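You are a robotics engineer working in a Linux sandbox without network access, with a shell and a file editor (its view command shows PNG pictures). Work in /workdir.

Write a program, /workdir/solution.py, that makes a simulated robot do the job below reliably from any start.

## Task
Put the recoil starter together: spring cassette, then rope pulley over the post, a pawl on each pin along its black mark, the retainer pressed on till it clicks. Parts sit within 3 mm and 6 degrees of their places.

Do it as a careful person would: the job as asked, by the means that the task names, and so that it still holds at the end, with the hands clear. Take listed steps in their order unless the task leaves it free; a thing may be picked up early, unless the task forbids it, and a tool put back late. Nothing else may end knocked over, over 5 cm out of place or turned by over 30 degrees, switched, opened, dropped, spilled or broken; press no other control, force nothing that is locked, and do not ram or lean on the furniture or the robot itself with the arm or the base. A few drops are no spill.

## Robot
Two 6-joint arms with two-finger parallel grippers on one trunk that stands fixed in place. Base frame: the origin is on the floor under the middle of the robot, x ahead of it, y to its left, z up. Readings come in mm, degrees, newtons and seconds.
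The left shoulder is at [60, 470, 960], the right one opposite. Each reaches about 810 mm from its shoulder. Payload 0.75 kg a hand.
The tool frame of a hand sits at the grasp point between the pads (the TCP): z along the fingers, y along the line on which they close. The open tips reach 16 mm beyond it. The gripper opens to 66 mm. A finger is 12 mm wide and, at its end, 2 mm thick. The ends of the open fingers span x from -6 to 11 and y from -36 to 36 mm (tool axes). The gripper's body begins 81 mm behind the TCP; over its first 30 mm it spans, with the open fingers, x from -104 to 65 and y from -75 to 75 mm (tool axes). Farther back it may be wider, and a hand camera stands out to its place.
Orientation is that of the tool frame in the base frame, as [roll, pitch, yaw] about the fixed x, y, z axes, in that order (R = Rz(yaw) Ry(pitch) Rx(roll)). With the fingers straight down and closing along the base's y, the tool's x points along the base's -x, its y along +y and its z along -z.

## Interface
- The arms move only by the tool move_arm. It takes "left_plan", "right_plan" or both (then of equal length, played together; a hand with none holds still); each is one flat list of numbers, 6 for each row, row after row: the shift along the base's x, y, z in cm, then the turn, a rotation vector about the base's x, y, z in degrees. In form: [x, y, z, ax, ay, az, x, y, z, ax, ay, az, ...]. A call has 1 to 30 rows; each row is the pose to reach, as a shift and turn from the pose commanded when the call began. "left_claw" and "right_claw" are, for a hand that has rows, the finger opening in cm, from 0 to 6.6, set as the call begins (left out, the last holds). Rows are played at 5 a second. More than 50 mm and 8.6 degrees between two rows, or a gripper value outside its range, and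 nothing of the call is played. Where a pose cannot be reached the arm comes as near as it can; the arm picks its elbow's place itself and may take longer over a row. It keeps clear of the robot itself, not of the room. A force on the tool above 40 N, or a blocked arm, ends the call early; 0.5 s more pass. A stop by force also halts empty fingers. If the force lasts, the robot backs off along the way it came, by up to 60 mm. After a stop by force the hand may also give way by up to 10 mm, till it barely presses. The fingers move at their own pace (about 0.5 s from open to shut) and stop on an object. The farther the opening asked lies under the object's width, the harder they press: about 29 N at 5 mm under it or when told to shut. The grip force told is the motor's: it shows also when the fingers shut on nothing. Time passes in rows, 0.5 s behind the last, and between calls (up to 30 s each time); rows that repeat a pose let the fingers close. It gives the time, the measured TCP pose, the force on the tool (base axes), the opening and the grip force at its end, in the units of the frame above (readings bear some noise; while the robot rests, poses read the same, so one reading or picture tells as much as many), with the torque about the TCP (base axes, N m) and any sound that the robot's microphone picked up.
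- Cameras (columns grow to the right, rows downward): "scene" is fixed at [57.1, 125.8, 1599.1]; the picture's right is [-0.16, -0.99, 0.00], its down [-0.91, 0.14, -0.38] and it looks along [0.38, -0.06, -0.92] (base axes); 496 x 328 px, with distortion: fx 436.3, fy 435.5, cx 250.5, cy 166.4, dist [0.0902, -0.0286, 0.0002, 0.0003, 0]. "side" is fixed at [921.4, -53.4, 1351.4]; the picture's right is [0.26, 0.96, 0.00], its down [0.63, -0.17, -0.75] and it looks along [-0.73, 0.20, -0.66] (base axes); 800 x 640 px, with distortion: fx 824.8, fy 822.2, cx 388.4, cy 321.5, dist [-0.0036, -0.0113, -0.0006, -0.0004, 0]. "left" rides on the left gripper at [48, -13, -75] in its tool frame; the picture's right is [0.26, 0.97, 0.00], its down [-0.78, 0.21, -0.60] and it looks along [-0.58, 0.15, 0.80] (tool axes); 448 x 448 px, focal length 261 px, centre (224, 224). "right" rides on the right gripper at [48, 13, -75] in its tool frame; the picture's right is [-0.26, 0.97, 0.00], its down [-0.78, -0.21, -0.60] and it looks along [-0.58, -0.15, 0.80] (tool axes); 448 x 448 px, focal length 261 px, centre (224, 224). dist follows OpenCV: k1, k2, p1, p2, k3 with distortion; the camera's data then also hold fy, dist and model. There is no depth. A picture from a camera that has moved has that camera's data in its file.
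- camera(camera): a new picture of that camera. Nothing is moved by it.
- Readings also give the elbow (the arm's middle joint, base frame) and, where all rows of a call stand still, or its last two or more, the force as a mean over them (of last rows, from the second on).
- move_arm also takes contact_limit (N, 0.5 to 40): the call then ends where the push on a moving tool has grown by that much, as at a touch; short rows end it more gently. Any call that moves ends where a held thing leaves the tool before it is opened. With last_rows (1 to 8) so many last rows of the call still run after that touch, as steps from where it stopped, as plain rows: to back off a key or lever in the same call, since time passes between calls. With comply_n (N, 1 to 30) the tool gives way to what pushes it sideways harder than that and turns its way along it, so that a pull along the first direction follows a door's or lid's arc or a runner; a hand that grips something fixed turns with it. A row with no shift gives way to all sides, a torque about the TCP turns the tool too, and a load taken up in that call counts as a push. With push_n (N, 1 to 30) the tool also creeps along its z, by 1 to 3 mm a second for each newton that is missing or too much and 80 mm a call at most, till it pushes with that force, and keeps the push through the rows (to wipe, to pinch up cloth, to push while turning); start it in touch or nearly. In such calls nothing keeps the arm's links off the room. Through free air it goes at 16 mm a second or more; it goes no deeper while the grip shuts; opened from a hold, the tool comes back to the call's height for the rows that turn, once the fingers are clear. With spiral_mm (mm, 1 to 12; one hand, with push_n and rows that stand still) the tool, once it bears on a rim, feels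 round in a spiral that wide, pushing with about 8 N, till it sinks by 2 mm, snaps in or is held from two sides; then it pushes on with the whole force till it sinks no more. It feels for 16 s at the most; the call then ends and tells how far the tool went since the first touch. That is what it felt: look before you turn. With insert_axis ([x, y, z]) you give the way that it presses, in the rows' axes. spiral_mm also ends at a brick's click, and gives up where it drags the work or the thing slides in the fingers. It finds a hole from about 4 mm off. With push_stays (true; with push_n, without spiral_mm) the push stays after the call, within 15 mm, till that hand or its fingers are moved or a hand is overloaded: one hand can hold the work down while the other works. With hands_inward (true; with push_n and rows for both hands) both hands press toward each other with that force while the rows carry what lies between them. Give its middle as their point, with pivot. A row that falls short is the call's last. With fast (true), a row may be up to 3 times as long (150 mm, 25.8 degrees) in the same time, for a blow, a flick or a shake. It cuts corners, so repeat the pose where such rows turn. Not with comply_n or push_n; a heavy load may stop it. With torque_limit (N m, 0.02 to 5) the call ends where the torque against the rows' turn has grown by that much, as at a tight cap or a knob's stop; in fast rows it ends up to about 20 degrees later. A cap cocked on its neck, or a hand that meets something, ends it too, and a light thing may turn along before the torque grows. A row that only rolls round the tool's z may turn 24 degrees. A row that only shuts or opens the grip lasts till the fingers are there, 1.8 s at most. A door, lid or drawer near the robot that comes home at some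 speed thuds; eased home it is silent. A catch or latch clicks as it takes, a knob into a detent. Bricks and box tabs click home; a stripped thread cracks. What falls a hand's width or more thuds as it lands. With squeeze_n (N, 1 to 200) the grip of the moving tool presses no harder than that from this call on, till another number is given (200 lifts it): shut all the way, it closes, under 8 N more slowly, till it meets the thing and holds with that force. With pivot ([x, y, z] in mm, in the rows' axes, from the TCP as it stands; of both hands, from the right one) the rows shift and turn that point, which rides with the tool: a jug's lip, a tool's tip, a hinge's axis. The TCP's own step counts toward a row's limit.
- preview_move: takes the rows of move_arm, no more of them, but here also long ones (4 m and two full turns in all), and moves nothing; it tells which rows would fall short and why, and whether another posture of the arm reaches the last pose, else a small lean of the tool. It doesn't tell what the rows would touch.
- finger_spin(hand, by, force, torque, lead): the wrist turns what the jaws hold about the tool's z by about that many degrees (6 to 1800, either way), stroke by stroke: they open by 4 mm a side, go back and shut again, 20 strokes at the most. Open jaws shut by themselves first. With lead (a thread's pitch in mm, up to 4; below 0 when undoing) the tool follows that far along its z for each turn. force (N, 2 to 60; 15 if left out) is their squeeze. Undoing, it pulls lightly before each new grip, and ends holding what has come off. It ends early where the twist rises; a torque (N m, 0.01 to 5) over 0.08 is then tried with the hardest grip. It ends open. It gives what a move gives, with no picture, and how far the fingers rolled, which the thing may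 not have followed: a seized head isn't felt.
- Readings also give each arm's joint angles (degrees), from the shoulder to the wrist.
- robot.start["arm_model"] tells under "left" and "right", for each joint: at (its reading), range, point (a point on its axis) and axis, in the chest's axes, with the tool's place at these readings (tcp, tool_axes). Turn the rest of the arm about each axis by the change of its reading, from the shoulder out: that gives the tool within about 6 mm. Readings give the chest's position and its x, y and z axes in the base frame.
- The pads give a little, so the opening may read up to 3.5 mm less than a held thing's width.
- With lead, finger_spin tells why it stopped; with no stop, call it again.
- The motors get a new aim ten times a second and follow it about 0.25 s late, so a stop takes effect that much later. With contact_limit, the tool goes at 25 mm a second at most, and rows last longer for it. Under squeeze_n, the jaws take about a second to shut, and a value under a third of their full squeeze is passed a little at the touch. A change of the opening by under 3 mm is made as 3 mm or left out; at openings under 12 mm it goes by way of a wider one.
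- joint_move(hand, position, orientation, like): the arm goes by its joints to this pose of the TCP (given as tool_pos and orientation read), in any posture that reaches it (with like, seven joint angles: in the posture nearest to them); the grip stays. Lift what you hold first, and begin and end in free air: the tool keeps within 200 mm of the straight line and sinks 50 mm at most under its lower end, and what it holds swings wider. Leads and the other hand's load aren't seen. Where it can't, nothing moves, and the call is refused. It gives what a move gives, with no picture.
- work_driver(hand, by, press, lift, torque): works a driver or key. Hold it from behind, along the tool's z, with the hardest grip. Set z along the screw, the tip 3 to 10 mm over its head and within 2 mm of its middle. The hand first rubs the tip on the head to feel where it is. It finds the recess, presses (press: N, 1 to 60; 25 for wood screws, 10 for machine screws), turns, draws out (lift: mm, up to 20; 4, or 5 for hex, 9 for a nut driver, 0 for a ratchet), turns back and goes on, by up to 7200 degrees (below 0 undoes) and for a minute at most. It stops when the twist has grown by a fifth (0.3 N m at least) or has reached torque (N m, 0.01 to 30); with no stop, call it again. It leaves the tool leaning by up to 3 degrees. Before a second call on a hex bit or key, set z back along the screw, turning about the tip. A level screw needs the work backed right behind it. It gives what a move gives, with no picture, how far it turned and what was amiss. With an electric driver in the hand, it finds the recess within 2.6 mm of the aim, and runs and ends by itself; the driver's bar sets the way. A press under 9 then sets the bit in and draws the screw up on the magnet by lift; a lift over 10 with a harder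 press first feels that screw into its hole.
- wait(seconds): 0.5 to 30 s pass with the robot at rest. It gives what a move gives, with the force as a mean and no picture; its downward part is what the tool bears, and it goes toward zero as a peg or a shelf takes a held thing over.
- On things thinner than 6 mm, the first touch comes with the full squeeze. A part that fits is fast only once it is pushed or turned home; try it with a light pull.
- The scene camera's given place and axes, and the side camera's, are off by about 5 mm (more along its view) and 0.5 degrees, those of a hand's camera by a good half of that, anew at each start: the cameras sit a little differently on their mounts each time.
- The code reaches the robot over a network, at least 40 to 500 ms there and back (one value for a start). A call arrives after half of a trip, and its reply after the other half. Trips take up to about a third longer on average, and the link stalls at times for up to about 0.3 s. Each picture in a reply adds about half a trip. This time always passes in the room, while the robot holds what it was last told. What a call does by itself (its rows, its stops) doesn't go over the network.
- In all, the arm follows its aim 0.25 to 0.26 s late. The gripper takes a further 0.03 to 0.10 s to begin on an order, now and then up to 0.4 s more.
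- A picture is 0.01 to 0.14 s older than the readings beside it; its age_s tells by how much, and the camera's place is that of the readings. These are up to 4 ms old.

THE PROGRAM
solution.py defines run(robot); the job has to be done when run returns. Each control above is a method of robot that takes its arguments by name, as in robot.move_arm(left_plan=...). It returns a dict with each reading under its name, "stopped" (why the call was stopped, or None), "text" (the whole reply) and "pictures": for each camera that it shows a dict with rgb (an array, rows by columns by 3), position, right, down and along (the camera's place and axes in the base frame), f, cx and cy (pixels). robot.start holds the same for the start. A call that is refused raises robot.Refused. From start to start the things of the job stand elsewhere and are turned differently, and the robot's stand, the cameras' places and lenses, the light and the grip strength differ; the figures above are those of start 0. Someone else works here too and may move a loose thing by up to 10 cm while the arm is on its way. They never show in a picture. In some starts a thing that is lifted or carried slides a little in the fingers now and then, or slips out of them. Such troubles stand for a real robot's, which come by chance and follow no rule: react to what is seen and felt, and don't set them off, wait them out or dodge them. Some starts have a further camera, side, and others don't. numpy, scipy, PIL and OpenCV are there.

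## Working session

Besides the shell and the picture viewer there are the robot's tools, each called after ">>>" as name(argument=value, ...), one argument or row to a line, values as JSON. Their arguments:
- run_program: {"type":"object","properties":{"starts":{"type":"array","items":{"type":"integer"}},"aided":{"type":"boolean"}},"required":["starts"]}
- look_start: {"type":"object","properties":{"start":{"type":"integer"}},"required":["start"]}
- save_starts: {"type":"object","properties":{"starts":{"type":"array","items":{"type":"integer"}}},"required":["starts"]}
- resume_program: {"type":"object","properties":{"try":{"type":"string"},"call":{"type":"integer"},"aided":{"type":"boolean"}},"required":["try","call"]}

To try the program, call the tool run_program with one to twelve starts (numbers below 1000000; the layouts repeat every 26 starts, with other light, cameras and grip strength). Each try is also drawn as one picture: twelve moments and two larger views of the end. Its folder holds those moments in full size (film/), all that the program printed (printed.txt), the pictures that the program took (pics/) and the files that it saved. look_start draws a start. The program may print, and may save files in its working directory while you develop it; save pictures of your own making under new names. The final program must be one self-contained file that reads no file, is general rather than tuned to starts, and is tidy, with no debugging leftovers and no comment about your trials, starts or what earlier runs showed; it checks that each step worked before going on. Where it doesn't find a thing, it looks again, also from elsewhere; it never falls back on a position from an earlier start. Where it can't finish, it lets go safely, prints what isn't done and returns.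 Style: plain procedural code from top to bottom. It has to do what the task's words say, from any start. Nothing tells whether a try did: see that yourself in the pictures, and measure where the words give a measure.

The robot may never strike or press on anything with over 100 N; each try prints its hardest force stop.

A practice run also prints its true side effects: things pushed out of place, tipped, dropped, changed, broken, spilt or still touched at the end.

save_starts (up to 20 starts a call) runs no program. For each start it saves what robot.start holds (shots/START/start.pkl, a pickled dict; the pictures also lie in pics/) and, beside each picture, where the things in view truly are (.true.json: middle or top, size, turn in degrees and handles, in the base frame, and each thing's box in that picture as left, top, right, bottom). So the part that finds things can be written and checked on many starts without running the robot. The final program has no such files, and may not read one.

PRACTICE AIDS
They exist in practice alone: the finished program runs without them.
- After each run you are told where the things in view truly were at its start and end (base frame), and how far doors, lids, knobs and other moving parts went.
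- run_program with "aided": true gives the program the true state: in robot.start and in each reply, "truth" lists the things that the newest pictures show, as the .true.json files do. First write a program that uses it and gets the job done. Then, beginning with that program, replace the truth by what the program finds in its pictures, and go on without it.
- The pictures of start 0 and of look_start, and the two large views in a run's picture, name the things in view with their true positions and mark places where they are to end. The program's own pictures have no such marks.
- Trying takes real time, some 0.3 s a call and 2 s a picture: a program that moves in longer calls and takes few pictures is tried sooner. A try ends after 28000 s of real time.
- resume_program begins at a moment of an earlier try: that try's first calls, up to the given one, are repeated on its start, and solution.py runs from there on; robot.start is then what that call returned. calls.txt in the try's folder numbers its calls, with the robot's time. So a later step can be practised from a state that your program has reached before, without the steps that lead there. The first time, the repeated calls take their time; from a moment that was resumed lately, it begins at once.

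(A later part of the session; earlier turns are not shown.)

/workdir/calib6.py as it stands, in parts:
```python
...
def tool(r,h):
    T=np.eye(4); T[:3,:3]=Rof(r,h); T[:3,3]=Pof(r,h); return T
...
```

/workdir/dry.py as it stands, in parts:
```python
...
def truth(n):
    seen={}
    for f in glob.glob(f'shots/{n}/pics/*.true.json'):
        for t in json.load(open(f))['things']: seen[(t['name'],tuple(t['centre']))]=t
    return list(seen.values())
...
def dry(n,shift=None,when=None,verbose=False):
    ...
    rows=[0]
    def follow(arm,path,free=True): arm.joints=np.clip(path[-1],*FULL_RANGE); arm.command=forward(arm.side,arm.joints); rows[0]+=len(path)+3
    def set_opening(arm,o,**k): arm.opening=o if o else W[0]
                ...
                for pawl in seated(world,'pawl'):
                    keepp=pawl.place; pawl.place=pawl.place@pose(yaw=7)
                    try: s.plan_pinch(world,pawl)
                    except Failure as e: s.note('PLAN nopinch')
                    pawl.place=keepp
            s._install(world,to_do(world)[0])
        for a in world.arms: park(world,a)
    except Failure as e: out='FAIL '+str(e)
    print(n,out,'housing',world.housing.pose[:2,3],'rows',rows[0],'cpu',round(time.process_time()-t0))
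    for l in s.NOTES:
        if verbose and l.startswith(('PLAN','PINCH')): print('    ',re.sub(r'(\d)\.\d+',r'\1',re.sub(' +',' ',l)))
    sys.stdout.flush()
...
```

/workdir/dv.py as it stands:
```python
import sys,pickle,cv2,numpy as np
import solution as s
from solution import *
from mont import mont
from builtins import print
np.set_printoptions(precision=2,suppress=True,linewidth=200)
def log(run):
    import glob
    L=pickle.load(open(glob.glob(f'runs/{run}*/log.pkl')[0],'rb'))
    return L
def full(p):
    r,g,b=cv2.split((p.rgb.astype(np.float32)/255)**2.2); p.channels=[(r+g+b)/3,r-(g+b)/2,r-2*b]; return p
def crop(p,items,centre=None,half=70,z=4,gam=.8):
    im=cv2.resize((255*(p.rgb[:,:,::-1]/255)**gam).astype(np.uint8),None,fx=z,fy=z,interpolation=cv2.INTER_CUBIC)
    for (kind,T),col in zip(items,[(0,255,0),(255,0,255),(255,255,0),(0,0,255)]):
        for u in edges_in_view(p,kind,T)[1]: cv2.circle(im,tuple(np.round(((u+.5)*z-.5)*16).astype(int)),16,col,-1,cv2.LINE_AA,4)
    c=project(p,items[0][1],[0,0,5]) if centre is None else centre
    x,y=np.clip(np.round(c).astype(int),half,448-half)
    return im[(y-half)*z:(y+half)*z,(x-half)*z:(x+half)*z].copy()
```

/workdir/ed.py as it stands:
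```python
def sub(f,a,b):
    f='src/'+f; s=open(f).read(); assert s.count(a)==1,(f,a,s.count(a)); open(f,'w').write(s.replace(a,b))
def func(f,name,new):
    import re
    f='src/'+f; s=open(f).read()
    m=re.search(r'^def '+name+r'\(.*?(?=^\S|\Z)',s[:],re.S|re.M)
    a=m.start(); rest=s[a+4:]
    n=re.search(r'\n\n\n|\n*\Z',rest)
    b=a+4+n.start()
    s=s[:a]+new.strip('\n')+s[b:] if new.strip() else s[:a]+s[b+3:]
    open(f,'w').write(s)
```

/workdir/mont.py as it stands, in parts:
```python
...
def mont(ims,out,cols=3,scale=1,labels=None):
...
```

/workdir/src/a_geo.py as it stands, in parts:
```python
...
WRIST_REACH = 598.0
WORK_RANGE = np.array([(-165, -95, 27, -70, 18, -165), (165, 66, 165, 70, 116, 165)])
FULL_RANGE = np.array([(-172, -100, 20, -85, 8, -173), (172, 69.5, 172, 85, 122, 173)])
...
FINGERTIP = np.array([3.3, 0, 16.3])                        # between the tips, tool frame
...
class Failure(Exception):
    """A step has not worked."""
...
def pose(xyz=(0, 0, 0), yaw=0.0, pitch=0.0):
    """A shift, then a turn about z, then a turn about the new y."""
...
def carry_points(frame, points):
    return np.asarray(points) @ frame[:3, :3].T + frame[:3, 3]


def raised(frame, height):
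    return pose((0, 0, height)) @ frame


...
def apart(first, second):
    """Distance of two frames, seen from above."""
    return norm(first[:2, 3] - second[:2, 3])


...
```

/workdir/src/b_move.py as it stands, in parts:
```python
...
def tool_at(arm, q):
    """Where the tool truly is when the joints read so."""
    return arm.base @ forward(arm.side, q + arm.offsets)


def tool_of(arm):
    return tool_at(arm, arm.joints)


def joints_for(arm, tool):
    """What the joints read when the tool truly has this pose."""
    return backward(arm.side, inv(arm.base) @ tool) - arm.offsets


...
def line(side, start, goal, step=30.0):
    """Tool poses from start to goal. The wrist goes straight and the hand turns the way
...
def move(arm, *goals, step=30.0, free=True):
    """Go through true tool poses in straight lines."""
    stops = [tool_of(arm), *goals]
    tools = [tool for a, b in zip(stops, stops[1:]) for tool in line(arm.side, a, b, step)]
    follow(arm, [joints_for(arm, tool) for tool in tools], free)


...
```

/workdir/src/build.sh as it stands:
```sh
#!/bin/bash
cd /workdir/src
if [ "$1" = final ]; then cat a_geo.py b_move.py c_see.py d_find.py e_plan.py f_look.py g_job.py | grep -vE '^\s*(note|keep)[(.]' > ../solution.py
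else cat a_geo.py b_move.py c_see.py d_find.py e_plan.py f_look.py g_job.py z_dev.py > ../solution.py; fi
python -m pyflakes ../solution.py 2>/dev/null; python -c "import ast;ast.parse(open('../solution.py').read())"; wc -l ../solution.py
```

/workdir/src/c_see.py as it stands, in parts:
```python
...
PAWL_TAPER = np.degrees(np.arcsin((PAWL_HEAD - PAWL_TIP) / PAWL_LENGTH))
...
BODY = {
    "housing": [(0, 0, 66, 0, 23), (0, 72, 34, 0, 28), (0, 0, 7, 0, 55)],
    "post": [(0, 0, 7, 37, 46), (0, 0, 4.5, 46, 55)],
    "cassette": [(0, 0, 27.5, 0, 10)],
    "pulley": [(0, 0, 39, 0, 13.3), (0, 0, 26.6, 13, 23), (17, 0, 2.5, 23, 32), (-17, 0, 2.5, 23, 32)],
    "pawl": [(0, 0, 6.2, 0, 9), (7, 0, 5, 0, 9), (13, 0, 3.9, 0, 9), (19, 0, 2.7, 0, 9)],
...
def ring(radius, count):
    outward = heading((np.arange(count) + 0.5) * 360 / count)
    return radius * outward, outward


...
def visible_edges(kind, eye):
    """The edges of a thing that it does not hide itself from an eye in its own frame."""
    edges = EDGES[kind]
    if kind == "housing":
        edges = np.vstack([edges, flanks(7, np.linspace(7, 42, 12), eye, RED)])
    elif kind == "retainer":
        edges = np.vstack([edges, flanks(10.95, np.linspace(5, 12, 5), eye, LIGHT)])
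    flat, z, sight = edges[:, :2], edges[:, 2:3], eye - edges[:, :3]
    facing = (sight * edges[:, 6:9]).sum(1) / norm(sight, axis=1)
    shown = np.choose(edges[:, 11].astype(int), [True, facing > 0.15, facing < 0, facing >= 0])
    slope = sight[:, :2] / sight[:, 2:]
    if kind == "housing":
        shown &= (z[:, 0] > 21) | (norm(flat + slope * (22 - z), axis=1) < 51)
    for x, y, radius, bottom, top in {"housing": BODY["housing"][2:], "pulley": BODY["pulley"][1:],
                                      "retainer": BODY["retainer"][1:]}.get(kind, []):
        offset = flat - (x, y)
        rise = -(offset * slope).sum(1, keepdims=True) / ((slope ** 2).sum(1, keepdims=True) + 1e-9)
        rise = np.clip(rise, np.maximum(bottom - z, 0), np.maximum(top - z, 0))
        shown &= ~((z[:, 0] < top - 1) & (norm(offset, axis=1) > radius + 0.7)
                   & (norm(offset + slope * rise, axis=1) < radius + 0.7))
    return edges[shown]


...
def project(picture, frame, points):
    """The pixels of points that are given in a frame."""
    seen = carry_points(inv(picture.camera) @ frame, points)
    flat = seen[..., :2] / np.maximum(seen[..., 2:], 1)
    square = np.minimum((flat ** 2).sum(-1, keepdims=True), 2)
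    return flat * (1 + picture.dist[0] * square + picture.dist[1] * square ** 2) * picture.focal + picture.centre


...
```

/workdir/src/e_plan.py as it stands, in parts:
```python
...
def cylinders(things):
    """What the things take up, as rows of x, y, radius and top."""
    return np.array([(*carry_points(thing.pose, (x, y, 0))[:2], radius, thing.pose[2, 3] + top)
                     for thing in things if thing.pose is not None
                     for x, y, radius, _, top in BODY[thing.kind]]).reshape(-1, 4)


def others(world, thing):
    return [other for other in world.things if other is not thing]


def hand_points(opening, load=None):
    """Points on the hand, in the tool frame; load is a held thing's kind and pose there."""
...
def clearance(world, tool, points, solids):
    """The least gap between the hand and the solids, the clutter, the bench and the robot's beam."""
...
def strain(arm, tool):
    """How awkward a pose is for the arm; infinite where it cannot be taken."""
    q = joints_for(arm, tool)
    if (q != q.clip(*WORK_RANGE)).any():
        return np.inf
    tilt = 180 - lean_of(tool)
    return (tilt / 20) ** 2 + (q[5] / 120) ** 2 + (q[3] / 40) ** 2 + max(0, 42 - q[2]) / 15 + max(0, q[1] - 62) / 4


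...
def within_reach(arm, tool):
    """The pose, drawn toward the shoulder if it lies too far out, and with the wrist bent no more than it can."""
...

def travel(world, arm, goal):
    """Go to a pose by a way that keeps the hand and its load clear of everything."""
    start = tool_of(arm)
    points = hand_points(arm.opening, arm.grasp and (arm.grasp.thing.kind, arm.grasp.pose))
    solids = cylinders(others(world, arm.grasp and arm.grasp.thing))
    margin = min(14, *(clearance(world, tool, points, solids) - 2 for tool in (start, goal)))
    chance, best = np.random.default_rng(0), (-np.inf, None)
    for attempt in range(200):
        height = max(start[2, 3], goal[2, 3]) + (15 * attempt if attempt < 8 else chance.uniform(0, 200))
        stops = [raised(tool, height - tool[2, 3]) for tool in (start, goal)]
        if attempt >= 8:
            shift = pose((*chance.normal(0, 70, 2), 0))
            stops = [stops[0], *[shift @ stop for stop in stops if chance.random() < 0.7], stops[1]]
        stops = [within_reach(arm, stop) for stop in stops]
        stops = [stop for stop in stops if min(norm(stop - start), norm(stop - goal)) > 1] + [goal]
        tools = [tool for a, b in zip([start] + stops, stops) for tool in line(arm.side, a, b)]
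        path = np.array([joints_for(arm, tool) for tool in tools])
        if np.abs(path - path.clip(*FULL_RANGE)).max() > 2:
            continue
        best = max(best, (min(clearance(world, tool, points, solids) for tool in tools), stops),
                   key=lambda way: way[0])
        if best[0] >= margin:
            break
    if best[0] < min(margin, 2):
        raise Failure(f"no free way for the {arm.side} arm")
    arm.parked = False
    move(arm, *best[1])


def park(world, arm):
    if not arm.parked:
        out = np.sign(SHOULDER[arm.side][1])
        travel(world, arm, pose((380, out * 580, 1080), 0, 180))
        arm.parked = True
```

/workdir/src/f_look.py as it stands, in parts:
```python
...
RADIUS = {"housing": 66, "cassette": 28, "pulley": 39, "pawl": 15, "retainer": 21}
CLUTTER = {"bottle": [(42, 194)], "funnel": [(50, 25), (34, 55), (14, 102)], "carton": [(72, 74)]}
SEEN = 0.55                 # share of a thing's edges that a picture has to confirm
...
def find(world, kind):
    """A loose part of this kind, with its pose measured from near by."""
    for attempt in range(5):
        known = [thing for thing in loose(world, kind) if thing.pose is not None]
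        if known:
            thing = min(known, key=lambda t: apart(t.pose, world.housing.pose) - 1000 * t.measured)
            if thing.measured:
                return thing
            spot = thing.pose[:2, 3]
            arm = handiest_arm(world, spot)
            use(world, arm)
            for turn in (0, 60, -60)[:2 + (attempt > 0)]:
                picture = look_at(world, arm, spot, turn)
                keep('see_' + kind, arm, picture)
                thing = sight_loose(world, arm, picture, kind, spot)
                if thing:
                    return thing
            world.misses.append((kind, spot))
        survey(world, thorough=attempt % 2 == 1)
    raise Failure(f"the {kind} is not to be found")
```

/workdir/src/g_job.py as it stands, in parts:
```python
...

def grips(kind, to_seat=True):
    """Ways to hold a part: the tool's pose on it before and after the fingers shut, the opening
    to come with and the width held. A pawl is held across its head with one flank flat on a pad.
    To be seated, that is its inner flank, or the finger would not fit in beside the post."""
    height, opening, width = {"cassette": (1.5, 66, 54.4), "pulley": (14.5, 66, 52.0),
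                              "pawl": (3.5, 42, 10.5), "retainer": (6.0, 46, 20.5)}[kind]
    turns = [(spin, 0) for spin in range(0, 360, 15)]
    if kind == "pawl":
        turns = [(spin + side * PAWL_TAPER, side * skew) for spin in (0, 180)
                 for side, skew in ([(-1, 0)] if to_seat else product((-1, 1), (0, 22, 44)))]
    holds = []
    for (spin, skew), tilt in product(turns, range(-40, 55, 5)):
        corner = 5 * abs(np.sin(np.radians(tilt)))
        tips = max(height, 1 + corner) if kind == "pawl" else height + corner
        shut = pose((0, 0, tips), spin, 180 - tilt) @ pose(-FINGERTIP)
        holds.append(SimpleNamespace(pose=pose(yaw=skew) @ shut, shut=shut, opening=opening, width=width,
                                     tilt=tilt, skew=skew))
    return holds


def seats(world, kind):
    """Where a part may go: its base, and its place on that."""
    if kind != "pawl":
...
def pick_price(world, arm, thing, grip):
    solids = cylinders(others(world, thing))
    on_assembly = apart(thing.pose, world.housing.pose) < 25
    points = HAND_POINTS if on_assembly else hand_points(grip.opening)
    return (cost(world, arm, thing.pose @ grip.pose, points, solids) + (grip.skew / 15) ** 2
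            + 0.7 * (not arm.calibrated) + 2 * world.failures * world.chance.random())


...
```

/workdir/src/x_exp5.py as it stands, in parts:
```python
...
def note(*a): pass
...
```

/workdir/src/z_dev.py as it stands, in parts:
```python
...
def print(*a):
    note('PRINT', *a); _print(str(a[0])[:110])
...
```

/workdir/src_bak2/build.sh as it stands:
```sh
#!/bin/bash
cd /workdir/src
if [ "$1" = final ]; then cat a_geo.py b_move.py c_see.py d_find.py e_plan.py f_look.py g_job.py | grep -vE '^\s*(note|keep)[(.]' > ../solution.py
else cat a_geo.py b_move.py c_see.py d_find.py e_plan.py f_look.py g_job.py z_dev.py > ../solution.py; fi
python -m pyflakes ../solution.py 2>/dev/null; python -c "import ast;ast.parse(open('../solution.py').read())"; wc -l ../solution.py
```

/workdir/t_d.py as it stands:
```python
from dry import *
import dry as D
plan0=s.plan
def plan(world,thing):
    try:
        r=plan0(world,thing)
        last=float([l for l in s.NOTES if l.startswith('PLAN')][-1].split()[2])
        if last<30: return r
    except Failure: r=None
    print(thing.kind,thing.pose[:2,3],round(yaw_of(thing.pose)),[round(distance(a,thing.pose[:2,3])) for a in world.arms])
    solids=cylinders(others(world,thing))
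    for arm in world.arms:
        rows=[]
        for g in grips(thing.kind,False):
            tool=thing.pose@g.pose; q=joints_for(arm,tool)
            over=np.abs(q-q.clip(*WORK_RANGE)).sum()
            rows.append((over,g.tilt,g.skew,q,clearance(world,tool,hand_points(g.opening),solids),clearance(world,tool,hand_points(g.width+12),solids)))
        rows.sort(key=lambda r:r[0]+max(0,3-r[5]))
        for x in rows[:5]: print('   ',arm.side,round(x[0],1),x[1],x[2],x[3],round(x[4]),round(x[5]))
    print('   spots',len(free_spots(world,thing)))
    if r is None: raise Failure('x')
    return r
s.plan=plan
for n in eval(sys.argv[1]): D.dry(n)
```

```bash
cd /workdir; python - <<'E'
from dry import *
for n in (0,1,3,19,22):
    for t in truth(n):
        if t['name'] in('hose clips carton','funnel','fuel bottle'): print(n,t['name'],t['centre'],t['size'],t['yaw'])
E
cat > e1.py <<'E'
from ed import *
sub('a_geo.py','(-165, -95, 27, -70, 18, -165), (165, 66, 165, 70, 116, 165)','(-165, -95, 27, -70, 14, -165), (165, 68, 165, 70, 116, 165)')
sub('e_plan.py','max(0, 42 - q[2]) / 15 + max(0, q[1] - 62) / 4','''(
        max(0, 42 - q[2]) / 15 + max(0, q[1] - 62) / 3 + max(0, 22 - q[4]) / 4)''')
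sub('f_look.py','"carton": [(72, 74)]','"carton": [(60, 72)]')
func('e_plan.py','travel','''
def travel(world, arm, goal):
    """Go to a pose by a way that keeps the hand and its load clear of everything.
    Only near its ends may that way come as close to things as these do."""
    start = tool_of(arm)
    points = hand_points(arm.opening, arm.grasp and (arm.grasp.thing.kind, arm.grasp.pose))
    solids = cylinders(others(world, arm.grasp and arm.grasp.thing))
    ends = [(end[:3, 3], clearance(world, end, points, solids) - 2) for end in (start, goal)]

    def spare(tool):
        margin = min(22, *(gap + 0.2 * norm(tool[:3, 3] - end) for end, gap in ends))
        return clearance(world, tool, points, solids) - margin

    best = -np.inf, None
    for attempt in range(200):
        height = max(start[2, 3], goal[2, 3]) + (15 * attempt if attempt < 8 else world.chance.uniform(0, 200))
        stops = [raised(tool, height - tool[2, 3]) for tool in (start, goal)]
        if attempt >= 8:
            shift = pose((*world.chance.normal(0, 70, 2), 0))
            stops = [stops[0], *[shift @ stop for stop in stops if world.chance.random() < 0.7], stops[1]]
        stops = [within_reach(arm, stop) for stop in stops]
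        stops = [stop for stop in stops if min(norm(stop - start), norm(stop - goal)) > 1] + [goal]
        tools = [tool for a, b in zip([start] + stops, stops) for tool in line(arm.side, a, b)]
        path = np.array([joints_for(arm, tool) for tool in tools])
        if np.abs(path - path.clip(*FULL_RANGE)).max() < 2:
            best = max(best, (min(map(spare, tools)), stops), key=lambda way: way[0])
        if best[0] >= -attempt / 25:
            break
    else:
        raise Failure(f"no free way for the {arm.side} arm")
    note('    way', attempt, best[0], len(best[1]))
    arm.parked = False
    move(arm, *best[1])
''')
E
python e1.py; src/build.sh; cat >> t_d.py <<'E'
E
python t_d.py '[17,19,21,22]'
```

```text
0 fuel bottle [389.0, 389.0, 797.0] [72.0, 71.0, 190.0] -45.0
0 funnel [502.0, 304.0, 752.0] [108.0, 92.0, 100.0] -45.0
0 hose clips carton [580.0, 148.0, 737.0] [120.0, 100.0, 70.0] -31.0
1 fuel bottle [700.0, 150.0, 797.0] [72.0, 71.0, 190.0] -90.0
1 hose clips carton [665.0, -155.0, 737.0] [120.0, 100.0, 70.0] -76.0
1 funnel [720.0, 10.0, 752.0] [108.0, 92.0, 100.0] -90.0
3 fuel bottle [600.0, 150.0, 797.0] [72.0, 71.0, 190.0] -90.0
3 hose clips carton [565.0, -155.0, 737.0] [120.0, 100.0, 70.0] -76.0
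3 funnel [620.0, 10.0, 752.0] [108.0, 92.0, 100.0] -90.0
19 fuel bottle [459.0, 389.0, 797.0] [72.0, 71.0, 190.0] -45.0
19 funnel [573.0, 304.0, 752.0] [108.0, 92.0, 100.0] -45.0
19 hose clips carton [650.0, 149.0, 737.0] [120.0, 100.0, 70.0] -31.0
22 fuel bottle [424.0, 354.0, 797.0] [72.0, 71.0, 190.0] -45.0
22 funnel [537.0, 269.0, 752.0] [108.0, 92.0, 100.0] -45.0
22 hose clips carton [615.0, 113.0, 737.0] [120.0, 100.0, 70.0] -31.0
1674 ../solution.py
17 ok housing [487.  13.] rows 1820 cpu 4
19 ok housing [422. 100.] rows 1510 cpu 4
pawl [557.  62.] -151 [643, 728]
    left 0.0 -20 -44 [-41.  65.  50.   7.  46. 160.] 2 3
    left 0.0 20 -44 [-41.  66.  47.   7.  48. -19.] 3 5
    left 0.0 25 -44 [-42.  63.  56.  11.  38. -23.] 1 3
    left 0.0 30 -44 [-42.  60.  63.  17.  29. -29.] 0 2
    left 1.4 -15 -44 [-41.  69.  39.   5.  57. 163.] 4 5
    right 5.1 50 0 [ 49.  72.  47. -32.  13.  38.] -2 5
    right 6.2 45 0 [ 49.  74.  40. -17.  22.  22.] -1 5
    right 5.9 50 22 [ 43.  74.  43.  46.  20. -57.] 2 2
    right 8.1 45 22 [ 43.  76.  36.  29.  28. -40.] 5 5
    right 8.6 -40 0 [  49.   77.   33.  -11.   31. -164.] 0 6
   spots 40
21 FAIL x housing [491. 132.] rows 536 cpu 2
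22 ok housing [417.  42.] rows 1293 cpu 3
```

```bash
cd /workdir; cat > e1.py <<'E'
from ed import *
sub('c_see.py','''    "housing": [(0, 0, 66, 0, 23), (0, 72, 34, 0, 28), (0, 0, 7, 0, 55)],''','''    "housing": [(0, 0, 7, 0, 55), (0, 0, 57, 0, 23), (56, 32, 13, 0, 23), (-56, 32, 13, 0, 23), (0, -65, 13, 0, 23),
                (0, 74, 18, 0, 26), (22, 77, 15, 0, 26), (-22, 77, 15, 0, 26)],''')
sub('c_see.py','BODY["housing"][2:]','BODY["housing"][:1]')
sub('f_look.py','''            thing = min(known, key=lambda t: apart(t.pose, world.housing.pose) - 1000 * t.measured)
''','''            thing = sorted(known, key=lambda t: apart(t.pose, world.housing.pose))[world.failures % len(known)]
''')
E
python e1.py; src/build.sh; python - <<'E'
s=open('dry.py').read()
s=s.replace("""    def follow(arm,path,free=True): arm""","""    box=[pose((*t['centre'][:2],702),t['yaw']) for t in T if t['name']=='hose clips carton']; worst=[99]
    def follow(arm,path,free=True):
        for q in path:
            for b in box:
                P=carry_points(inv(b)@tool_at(arm,q),hand_points(arm.opening,arm.grasp and (arm.grasp.thing.kind,arm.grasp.pose)))
                worst[0]=min(worst[0],(np.abs(P)-(60,50,70)).max(1).min())
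        arm""")
s=s.replace("'cpu',round(time.process_time()-t0))","'cpu',round(time.process_time()-t0),'carton',round(worst[0]),'ways',[l.split()[1] for l in s.NOTES if l.startswith('    way') and int(l.split()[1])>7])")
open('dry.py','w').write(s)
E
export OMP_NUM_THREADS=1 OPENBLAS_NUM_THREADS=1; python dry.py 'range(0,13)' > d1.txt 2>&1 & python dry.py 'range(13,26)' > d2.txt 2>&1; wait; cat d1.txt d2.txt | grep -E '^[0-9]|nopinch|PLAN [a-z]+ ([89]|[0-9][0-9])|Error'
python - <<'E'
from dv import *
L=log('021_start57'); ims=[]
for i in (53,54,58):
    name,side,p,tool,op,prior,w=L[i]; w=pickle.loads(w); im=cv2.resize(p.rgb[:,:,::-1].copy(),None,fx=1.3,fy=1.3)
    H=pickle.loads(L[i+1][6]).housing.pose
    for x,y,r,b,t in BODY['housing']:
        u=project(p,H,np.c_[ring(r,40)[0]+(x,y),[t]*40]); cv2.polylines(im,[np.round(u*1.3).astype(np.int32)],True,(0,255,0),1)
    ims.append(im)
mont(ims,'pics/m.png',3)
E
```

```text
1675 ../solution.py
0 ok housing [385.  95.] rows 1720 cpu 7 carton 30 ways ['82', '139', '48']
1 ok housing [476. -22.] rows 1209 cpu 3 carton 40 ways []
2 ok housing [440.  91.] rows 1524 cpu 5 carton 8 ways ['26', '26']
     PLAN pawl 10 left tilt 35 w 10 relay [480. 240.] [-55. 68. 49. 31. 37. -54.]
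     PLAN pawl 10 left tilt 35 w 10 relay [500. 220.] [-35. 66. 52. -23. 31. 38.]
     PLAN retainer 8 right tilt 30 w 20 seat [0. 0.] [ 34. 51. 82. 34. 23. -55.]
3 ok housing [397. -77.] rows 1661 cpu 4 carton 38 ways []
4 ok housing [424. -97.] rows 1248 cpu 4 carton 53 ways []
     PLAN cassette 8 left tilt 30 w 54 seat [0. 0.] [-41. 57. 70. -5. 24. 9.]
     PLAN cassette 8 left tilt 30 w 54 seat [0. 0.] [-41. 57. 70. -5. 24. 9.]
5 ok housing [515. 105.] rows 1574 cpu 3 carton 99 ways []
     PLAN pawl 8 left tilt 40 w 10 relay [380. 140.] [-48. 68. 51. 24. 24. -34.]
6 ok housing [428. -66.] rows 1550 cpu 5 carton 13 ways ['47', '21']
7 ok housing [516. -19.] rows 1538 cpu 4 carton 99 ways ['76', '41']
     PLAN nopinch
8 ok housing [409.  69.] rows 1601 cpu 4 carton 41 ways []
9 ok housing [474. 138.] rows 1170 cpu 3 carton 99 ways []
10 ok housing [288. -67.] rows 1470 cpu 4 carton 24 ways ['12', '14', '12', '17', '44']
     PLAN pawl 9 left tilt -25 w 10 relay [380. 0.] [-42. 53. 76. 26. 32. 126.]
     PLAN nopinch
11 ok housing [343.  20.] rows 1344 cpu 4 carton 12 ways ['80', '53']
12 ok housing [ 509. -136.] rows 2052 cpu 5 carton 54 ways ['26']
     PLAN cassette 61 left tilt 10 w 54 relay [440. 20.] [-36. 39. 103. 12. 30. -46.]
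     PLAN retainer 9 right tilt 30 w 20 seat [0. 0.] [ 43. 67. 47. -11. 37. 20.]
13 ok housing [444. 176.] rows 1195 cpu 3 carton 6 ways ['36', '40']
     PLAN pawl 9 left tilt -30 w 10 relay [380. 300.] [ -46. 68. 47. -27. 44. -124.]
14 ok housing [410. -63.] rows 1496 cpu 4 carton 35 ways []
15 ok housing [388. -40.] rows 1617 cpu 4 carton 36 ways ['48']
     PLAN pawl 9 left tilt -20 w 10 relay [340. 80.] [-43. 61. 59. 8. 41. 160.]
16 ok housing [433. 106.] rows 1222 cpu 4 carton 15 ways ['41']
17 ok housing [487.  13.] rows 1740 cpu 4 carton 23 ways []
     PLAN retainer 12 right tilt -35 w 20 seat [0. 0.] [ 34. 68. 49. 13. 30. 160.]
18 ok housing [479.  69.] rows 1499 cpu 4 carton 49 ways []
19 ok housing [422. 100.] rows 1748 cpu 5 carton 6 ways []
20 ok housing [449.  13.] rows 1342 cpu 5 carton 40 ways ['127', '61', '37', '41']
21 FAIL no arm can bring the pawl to its seat housing [491. 132.] rows 724 cpu 2 carton 28 ways []
22 ok housing [417.  42.] rows 1413 cpu 3 carton 6 ways []
     PLAN pawl 8 left tilt 40 w 10 relay [380. 160.] [-47. 66. 55. 40. 29. -59.]
23 ok housing [444.  34.] rows 1619 cpu 5 carton 34 ways ['68', '36', '47', '21']
24 ok housing [448.  67.] rows 1805 cpu 5 carton 99 ways ['52', '32']
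25 ok housing [395. -14.] rows 1411 cpu 3 carton 63 ways []
```

View /workdir/pics/m.png

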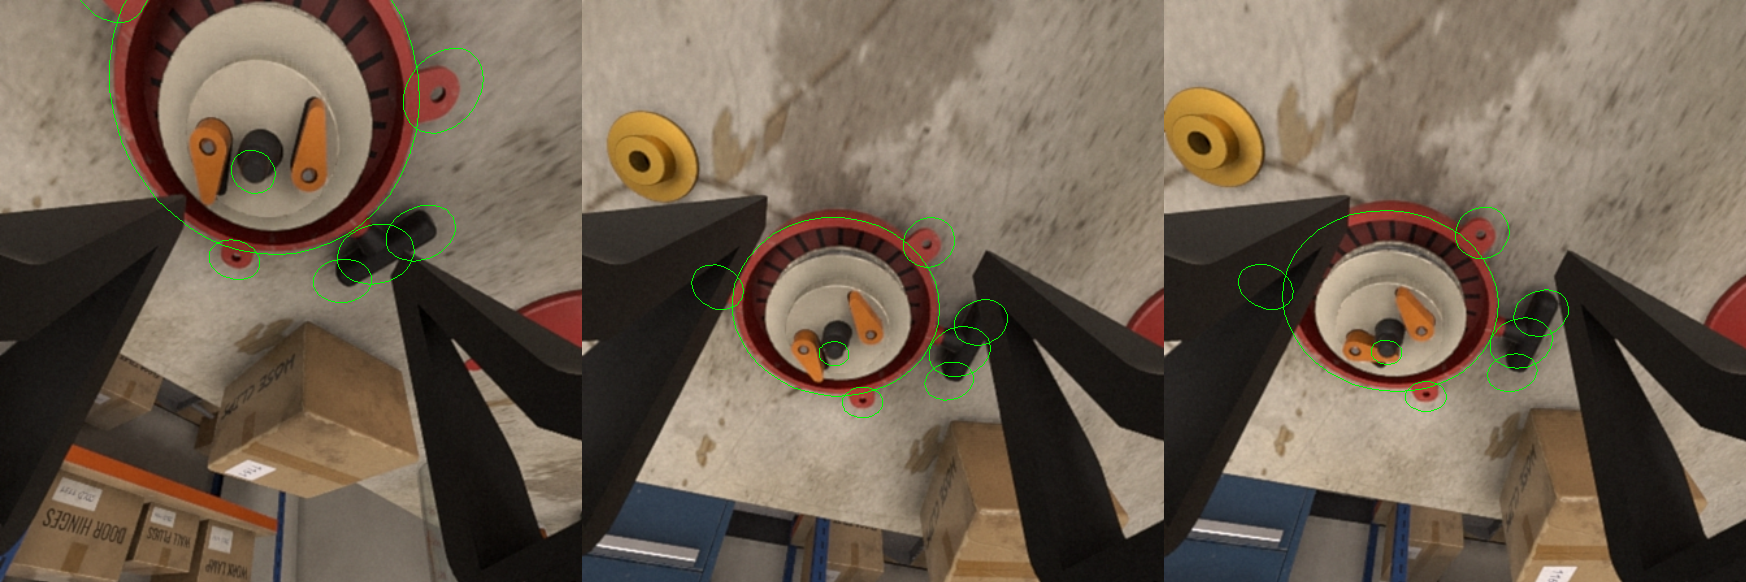

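```bash
cd /workdir; grep -A8 '^21 ' d2.txt; python t_d.py '[21]'
```

```text
21 FAIL no arm can bring the pawl to its seat housing [491. 132.] rows 724 cpu 2 carton 28 ways []
     PLAN cassette 0 left tilt 0 w 54 seat [0. 0.] [-49. 40. 100. 0. 40. -4.]
     PLAN pulley 3 left tilt 20 w 52 seat [0. 0.] [-49. 62. 52. -10. 47. 27.]
     PLAN pawl 6 left tilt 25 w 10 relay [480. 260.] [-45. 67. 47. 22. 49. -53.]
22 ok housing [417.  42.] rows 1413 cpu 3 carton 6 ways []
     PLAN cassette 0 left tilt 0 w 54 seat [0. 0.] [-38. 30. 126. -0. 25. 52.]
     PLAN pulley 0 left tilt 0 w 52 seat [0. 0.] [-46. 38. 101. -0. 41. 10.]
     PLAN pawl 2 left tilt 5 w 10 relay [400. 180.] [-62. 58. 61. 4. 57. -45.]
     PLAN pawl 0 left tilt 0 w 10 seat [17. 0.] [-41. 42. 95. -0. 43. 10.]
pawl [561.  25.] -129 [670, 704]
    left 0.4 50 -44 [-52.  68.  55.  66.  39. -97.] 6 6
    left 0.5 45 -44 [-51.  68.  52.  55.  39. -85.] 9 12
    left 0.6 35 44 [-35.  69.  47. -34.  41.  60.] 4 4
    left 0.9 -40 -44 [-50.  69.  50.  45.  41. 104.] 7 11
    left 1.2 40 -44 [-50.  69.  48.  44.  42. -75.] 12 17
    right 0.2 45 0 [ 46.  67.  55. -17.  14.  21.] 24 24
    right 0.4 50 0 [ 40.  68.  55.  64.  19. -78.] 15 15
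    right 1.2 40 0 [46. 69. 48. -9. 23. 12.] 33 33
    right 1.3 45 0 [ 40.  69.  50.  42.  23. -55.] 24 24
    right 2.1 -40 0 [  46.   68.   51.  -10.   21. -167.] 13 13
   spots 34
21 FAIL x housing [491. 132.] rows 724 cpu 2 carton 28 ways []
```

```bash
cd /workdir; cat > e1.py <<'E'
from ed import *
func('g_job.py','grips','''
def grips(kind, to_seat=True):
    """Ways to hold a part: the tool's pose on it before and after the fingers shut, the opening
    to come with and the width held. To be seated, a pawl is held across its head with its inner flank
    flat on a pad, or the finger would not fit in beside the post. Else it may be taken askew or by its ends."""
    height, opening, width = {"cassette": (1.5, 66, 54.4), "pulley": (14.5, 66, 52.0),
                              "pawl": (3.5, 42, 10.5), "retainer": (6.0, 46, 20.5)}[kind]
    ways = [(0, spin, 0, width, 0) for spin in range(0, 360, 15)]
    if kind == "pawl":
        ways = [(0, spin + side * PAWL_TAPER, side * skew, width, (skew / 15) ** 2) for spin in (0, 180)
                for side, skew in ([(-1, 0)] if to_seat else product((-1, 1), (0, 22, 44)))]
        if not to_seat:
            ways += [(7.7, spin, 0, 26.0, 3) for spin in (82, 90, 98, 262, 270, 278)]
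    holds = []
    for (along, spin, skew, width, risk), tilt in product(ways, range(-40, 55, 5)):
        corner = 5 * abs(np.sin(np.radians(tilt)))
        tips = max(height, 1 + corner) if kind == "pawl" else height + corner
        shut = pose((along, 0, tips), spin, 180 - tilt) @ pose(-FINGERTIP)
        holds.append(SimpleNamespace(pose=pose(yaw=skew) @ shut, shut=shut, opening=opening, width=width,
                                     tilt=tilt, risk=risk))
    return holds
''')
sub('g_job.py','+ (grip.skew / 15) ** 2','+ grip.risk')
sub('f_look.py','''            thing = sorted(known, key=lambda t: apart(t.pose, world.housing.pose))[world.failures % len(known)]
''','''            known.sort(key=lambda t: (t.home is None, apart(t.pose, world.housing.pose)))
            thing = known[world.failures % len(known)]
''')
E
python e1.py; src/build.sh; export OMP_NUM_THREADS=1 OPENBLAS_NUM_THREADS=1; python dry.py 'range(0,13)' > d1.txt 2>&1 & python dry.py 'range(13,26)' > d2.txt 2>&1; wait; cat d1.txt d2.txt | grep -E '^[0-9]|nopinch|PLAN [a-z]+ ([89]|[0-9][0-9])|Error|w 26'
```

```text
1678 ../solution.py
0 ok housing [385.  95.] rows 1724 cpu 8 carton 30 ways ['82', '139', '9', '41']
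     PLAN pawl 2 left tilt 0 w 26 relay [320. 260.] [-42. 37. 108. -0. 36. 42.]
1 ok housing [476. -22.] rows 1209 cpu 2 carton 40 ways []
2 ok housing [440.  91.] rows 1471 cpu 5 carton 32 ways ['26', '26']
     PLAN pawl 5 left tilt 30 w 26 relay [500. 220.] [-47. 67. 49. -9. 35. 16.]
     PLAN pawl 6 left tilt 35 w 26 relay [480. 240.] [-42. 66. 53. 16. 28. -25.]
     PLAN retainer 8 right tilt 30 w 20 seat [0. 0.] [ 34. 51. 82. 34. 23. -55.]
3 ok housing [397. -77.] rows 1661 cpu 4 carton 38 ways []
4 ok housing [424. -97.] rows 1248 cpu 4 carton 53 ways []
     PLAN cassette 8 left tilt 30 w 54 seat [0. 0.] [-41. 57. 70. -5. 24. 9.]
     PLAN cassette 8 left tilt 30 w 54 seat [0. 0.] [-41. 57. 70. -5. 24. 9.]
5 ok housing [515. 105.] rows 1574 cpu 3 carton 99 ways []
     PLAN pawl 8 left tilt 40 w 10 relay [380. 140.] [-48. 68. 51. 24. 24. -34.]
6 ok housing [428. -66.] rows 1539 cpu 4 carton 13 ways ['47', '21']
7 ok housing [516. -19.] rows 1513 cpu 4 carton 99 ways ['65', '31']
     PLAN nopinch
8 ok housing [409.  69.] rows 1601 cpu 4 carton 41 ways []
9 ok housing [474. 138.] rows 1170 cpu 3 carton 99 ways []
10 ok housing [288. -67.] rows 1460 cpu 4 carton 24 ways ['12', '14', '12', '17', '48']
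     PLAN pawl 8 left tilt -25 w 26 relay [380. 120.] [-46. 66. 50. 28. 66. 81.]
     PLAN nopinch
11 ok housing [343.  20.] rows 1344 cpu 4 carton 12 ways ['80', '53']
12 ok housing [ 509. -136.] rows 1962 cpu 5 carton 52 ways ['26']
     PLAN cassette 61 left tilt 10 w 54 relay [440. 20.] [-36. 39. 103. 12. 30. -46.]
     PLAN pawl 4 left tilt 15 w 26 relay [440. 0.] [-38. 62. 54. -7. 50. 24.]
     PLAN retainer 9 right tilt 30 w 20 seat [0. 0.] [ 43. 67. 47. -11. 37. 20.]
13 ok housing [444. 176.] rows 1116 cpu 4 carton 6 ways ['36', '40', '41']
     PLAN pawl 4 left tilt 25 w 26 relay [460. 320.] [-53. 66. 48. 2. 41. -3.]
14 ok housing [410. -63.] rows 1496 cpu 4 carton 35 ways []
15 ok housing [388. -40.] rows 1512 cpu 3 carton 36 ways []
     PLAN pawl 4 left tilt 20 w 26 relay [300. 20.] [-47. 68. 43. 17. 56. -54.]
16 ok housing [433. 106.] rows 1163 cpu 3 carton 15 ways ['41']
     PLAN pawl 3 left tilt 15 w 26 relay [320. 80.] [-44. 68. 42. -6. 56. 24.]
17 ok housing [487.  13.] rows 1740 cpu 4 carton 23 ways []
     PLAN retainer 12 right tilt -35 w 20 seat [0. 0.] [ 34. 68. 49. 13. 30. 160.]
18 ok housing [479.  69.] rows 1499 cpu 4 carton 49 ways []
19 ok housing [422. 100.] rows 1748 cpu 5 carton 6 ways []
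20 ok housing [449.  13.] rows 1342 cpu 4 carton 40 ways ['127', '61', '37', '41']
21 ok housing [491. 132.] rows 1268 cpu 3 carton 28 ways []
     PLAN pawl 4 left tilt 20 w 26 relay [380. 120.] [-38. 65. 49. -7. 47. 18.]
     PLAN pawl 6 left tilt 30 w 26 relay [380. 120.] [-44. 66. 50. 12. 35. -21.]
22 ok housing [417.  42.] rows 1447 cpu 3 carton 6 ways []
     PLAN pawl 2 left tilt -5 w 26 relay [400. 180.] [-63. 59. 59. 6. 62. 84.]
     PLAN pawl 8 left tilt 40 w 10 relay [380. 160.] [-47. 66. 55. 40. 29. -59.]
23 ok housing [444.  34.] rows 1619 cpu 5 carton 34 ways ['68', '36', '47', '21']
24 ok housing [448.  67.] rows 1805 cpu 5 carton 99 ways ['52', '32']
25 ok housing [395. -14.] rows 1411 cpu 3 carton 63 ways []
```

>>> run_program(
  starts=[55,57,73,52],
)

```text
start 55: the program ran to its end; ended at 493 s after 270 calls; force stops 0; side effects: none; picture: runs/023_start55/film.png
truly, at the start (base frame, mm): starter housing middle [398.0, -92.0, 729.0], turned -175.0 degrees; spring cassette middle [462.0, 54.0, 707.0], turned -126.0 degrees; rope pulley middle [258.0, 35.0, 718.0], turned -117.0 degrees; starter pawl middle [407.0, 137.0, 706.0], turned 22.0 degrees; starter pawl middle [377.0, 78.0, 706.0], turned -24.0 degrees; retainer middle [434.0, -233.0, 709.0], turned 90.0 degrees; fuel bottle cap middle [600.0, 150.0, 886.0], turned -90.0 degrees; fuel bottle middle [600.0, 150.0, 797.0], turned -90.0 degrees; funnel middle [620.0, 10.0, 752.0], turned -90.0 degrees; hose clips carton middle [565.0, -155.0, 737.0], turned -76.0 degrees
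truly, at the end (base frame, mm): starter housing middle [399.0, -93.0, 729.0], turned -174.0 degrees; spring cassette middle [397.0, -83.0, 711.0], turned -133.0 degrees; rope pulley middle [397.0, -83.0, 732.0], turned -54.0 degrees; starter pawl middle [382.0, -74.0, 743.0], turned 135.0 degrees; starter pawl middle [412.0, -91.0, 743.0], turned -42.0 degrees; retainer middle [398.0, -83.0, 756.0], turned 83.0 degrees; spark plugs carton middle [565.0, 725.0, 729.0], turned -99.0 degrees
truly, parts that move: parts scale tare button slides from 0 (shut) to 2 (open) mm: -0 at the start, -0 to -0 on the way, -0 at the end
The starter is assembled.

start 57: the program ran to its end; ended at 659 s after 346 calls; force stops 0; side effects: none; picture: runs/023_start57/film.png
truly, at the start (base frame, mm): starter housing middle [526.0, 116.0, 729.0], turned -45.0 degrees; spring cassette middle [420.0, 298.0, 707.0], turned 142.0 degrees; rope pulley middle [344.0, 173.0, 718.0], turned 14.0 degrees; starter pawl middle [558.0, -26.0, 706.0], turned -112.0 degrees; starter pawl middle [555.0, -90.0, 706.0], turned 68.0 degrees; retainer middle [410.0, 56.0, 709.0], turned 114.0 degrees; fuel bottle cap middle [530.0, 389.0, 886.0], turned -45.0 degrees; fuel bottle middle [530.0, 389.0, 797.0], turned -45.0 degrees; funnel middle [643.0, 304.0, 752.0], turned -45.0 degrees
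truly, at the end (base frame, mm): starter housing middle [527.0, 114.0, 729.0], turned -45.0 degrees; spring cassette middle [520.0, 107.0, 711.0], turned 97.0 degrees; rope pulley middle [519.0, 108.0, 732.0], turned 79.0 degrees; starter pawl middle [523.0, 91.0, 743.0], turned -88.0 degrees; starter pawl middle [515.0, 125.0, 743.0], turned 89.0 degrees; retainer middle [519.0, 107.0, 756.0], turned 98.0 degrees; fuel bottle cap middle [530.0, 389.0, 886.0], turned -45.0 degrees; fuel bottle middle [530.0, 389.0, 797.0], turned -45.0 degrees; index card middle [530.0, 672.0, 703.0], turned -39.0 degrees
truly, parts that move: parts scale tare button slides from 0 (shut) to 2 (open) mm: -0 at the start, -0 to -0 on the way, -0 at the end
The starter is assembled.

start 73: the program ran to its end; ended at 294 s after 157 calls; force stops 0; side effects: none; picture: runs/023_start73/film.png
truly, at the start (base frame, mm): starter housing middle [502.0, 143.0, 729.0], turned -44.0 degrees; spring cassette middle [339.0, 145.0, 707.0], turned 70.0 degrees; rope pulley middle [453.0, -25.0, 718.0], turned 61.0 degrees; starter pawl middle [556.0, 19.0, 706.0], turned 141.0 degrees; starter pawl middle [550.0, 58.0, 706.0], turned 119.0 degrees; retainer middle [404.0, 284.0, 709.0], turned 173.0 degrees; fuel bottle cap middle [495.0, 424.0, 886.0], turned -45.0 degrees; fuel bottle middle [495.0, 424.0, 797.0], turned -45.0 degrees; funnel middle [608.0, 339.0, 752.0], turned -45.0 degrees; hose clips carton middle [686.0, 184.0, 737.0], turned -31.0 degrees
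truly, at the end (base frame, mm): starter housing middle [503.0, 142.0, 729.0], turned -44.0 degrees; spring cassette middle [496.0, 134.0, 711.0], turned 73.0 degrees; rope pulley middle [496.0, 134.0, 732.0], turned 90.0 degrees; starter pawl middle [466.0, 239.0, 706.0], turned -155.0 degrees; starter pawl middle [476.0, 340.0, 706.0], turned -99.0 degrees; retainer middle [404.0, 284.0, 709.0], turned 173.0 degrees; fuel bottle cap middle [495.0, 424.0, 886.0], turned -45.0 degrees; fuel bottle middle [495.0, 424.0, 797.0], turned -45.0 degrees; index card middle [495.0, 707.0, 703.0], turned -39.0 degrees
Trouble: the left arm was stopped: stopped in row 15 (left hand): the held thing left the tool; the commanded 
Trouble: the left arm was stopped: stopped in row 25 (left hand): the held thing left the tool; the commanded 
Trouble: the left arm has fallen short.
Not done: pawl, pawl, retainer

start 52: the program ran to its end; ended at 597 s after 317 calls; force stops 0; side effects: none; picture: runs/023_start52/film.png
truly, at the start (base frame, mm): starter housing middle [396.0, 106.0, 729.0], turned -44.0 degrees; spring cassette middle [209.0, 95.0, 707.0], turned 83.0 degrees; rope pulley middle [334.0, -50.0, 718.0], turned -137.0 degrees; starter pawl middle [357.0, 202.0, 706.0], turned 88.0 degrees; starter pawl middle [516.0, 18.0, 706.0], turned -47.0 degrees; retainer middle [391.0, 256.0, 709.0], turned 139.0 degrees; fuel bottle cap middle [389.0, 389.0, 886.0], turned -45.0 degrees; fuel bottle middle [389.0, 389.0, 797.0], turned -45.0 degrees; funnel middle [502.0, 304.0, 752.0], turned -45.0 degrees; hose clips carton middle [580.0, 148.0, 737.0], turned -31.0 degrees
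truly, at the end (base frame, mm): starter housing middle [396.0, 105.0, 729.0], turned -45.0 degrees; spring cassette middle [390.0, 98.0, 711.0], turned 11.0 degrees; rope pulley middle [389.0, 97.0, 732.0], turned -135.0 degrees; starter pawl middle [394.0, 113.0, 743.0], turned 59.0 degrees; starter pawl middle [383.0, 81.0, 743.0], turned -126.0 degrees; retainer middle [389.0, 98.0, 756.0], turned 137.0 degrees; fuel bottle cap middle [389.0, 389.0, 886.0], turned -45.0 degrees; fuel bottle middle [389.0, 389.0, 797.0], turned -45.0 degrees; index card middle [389.0, 672.0, 703.0], turned -39.0 degrees; parts scale tare button middle [558.0, 494.0, 721.0], slid to -0.0 (shut 0.0, open 2.0); parts scale middle [580.0, 594.0, 711.0], turned -45.0 degrees
truly, parts that move: parts scale tare button slides from 0 (shut) to 2 (open) mm: -0 at the start, -0 to -0 on the way, -0 at the end
Trouble: the cassette is not where it was.
The starter is assembled.
```

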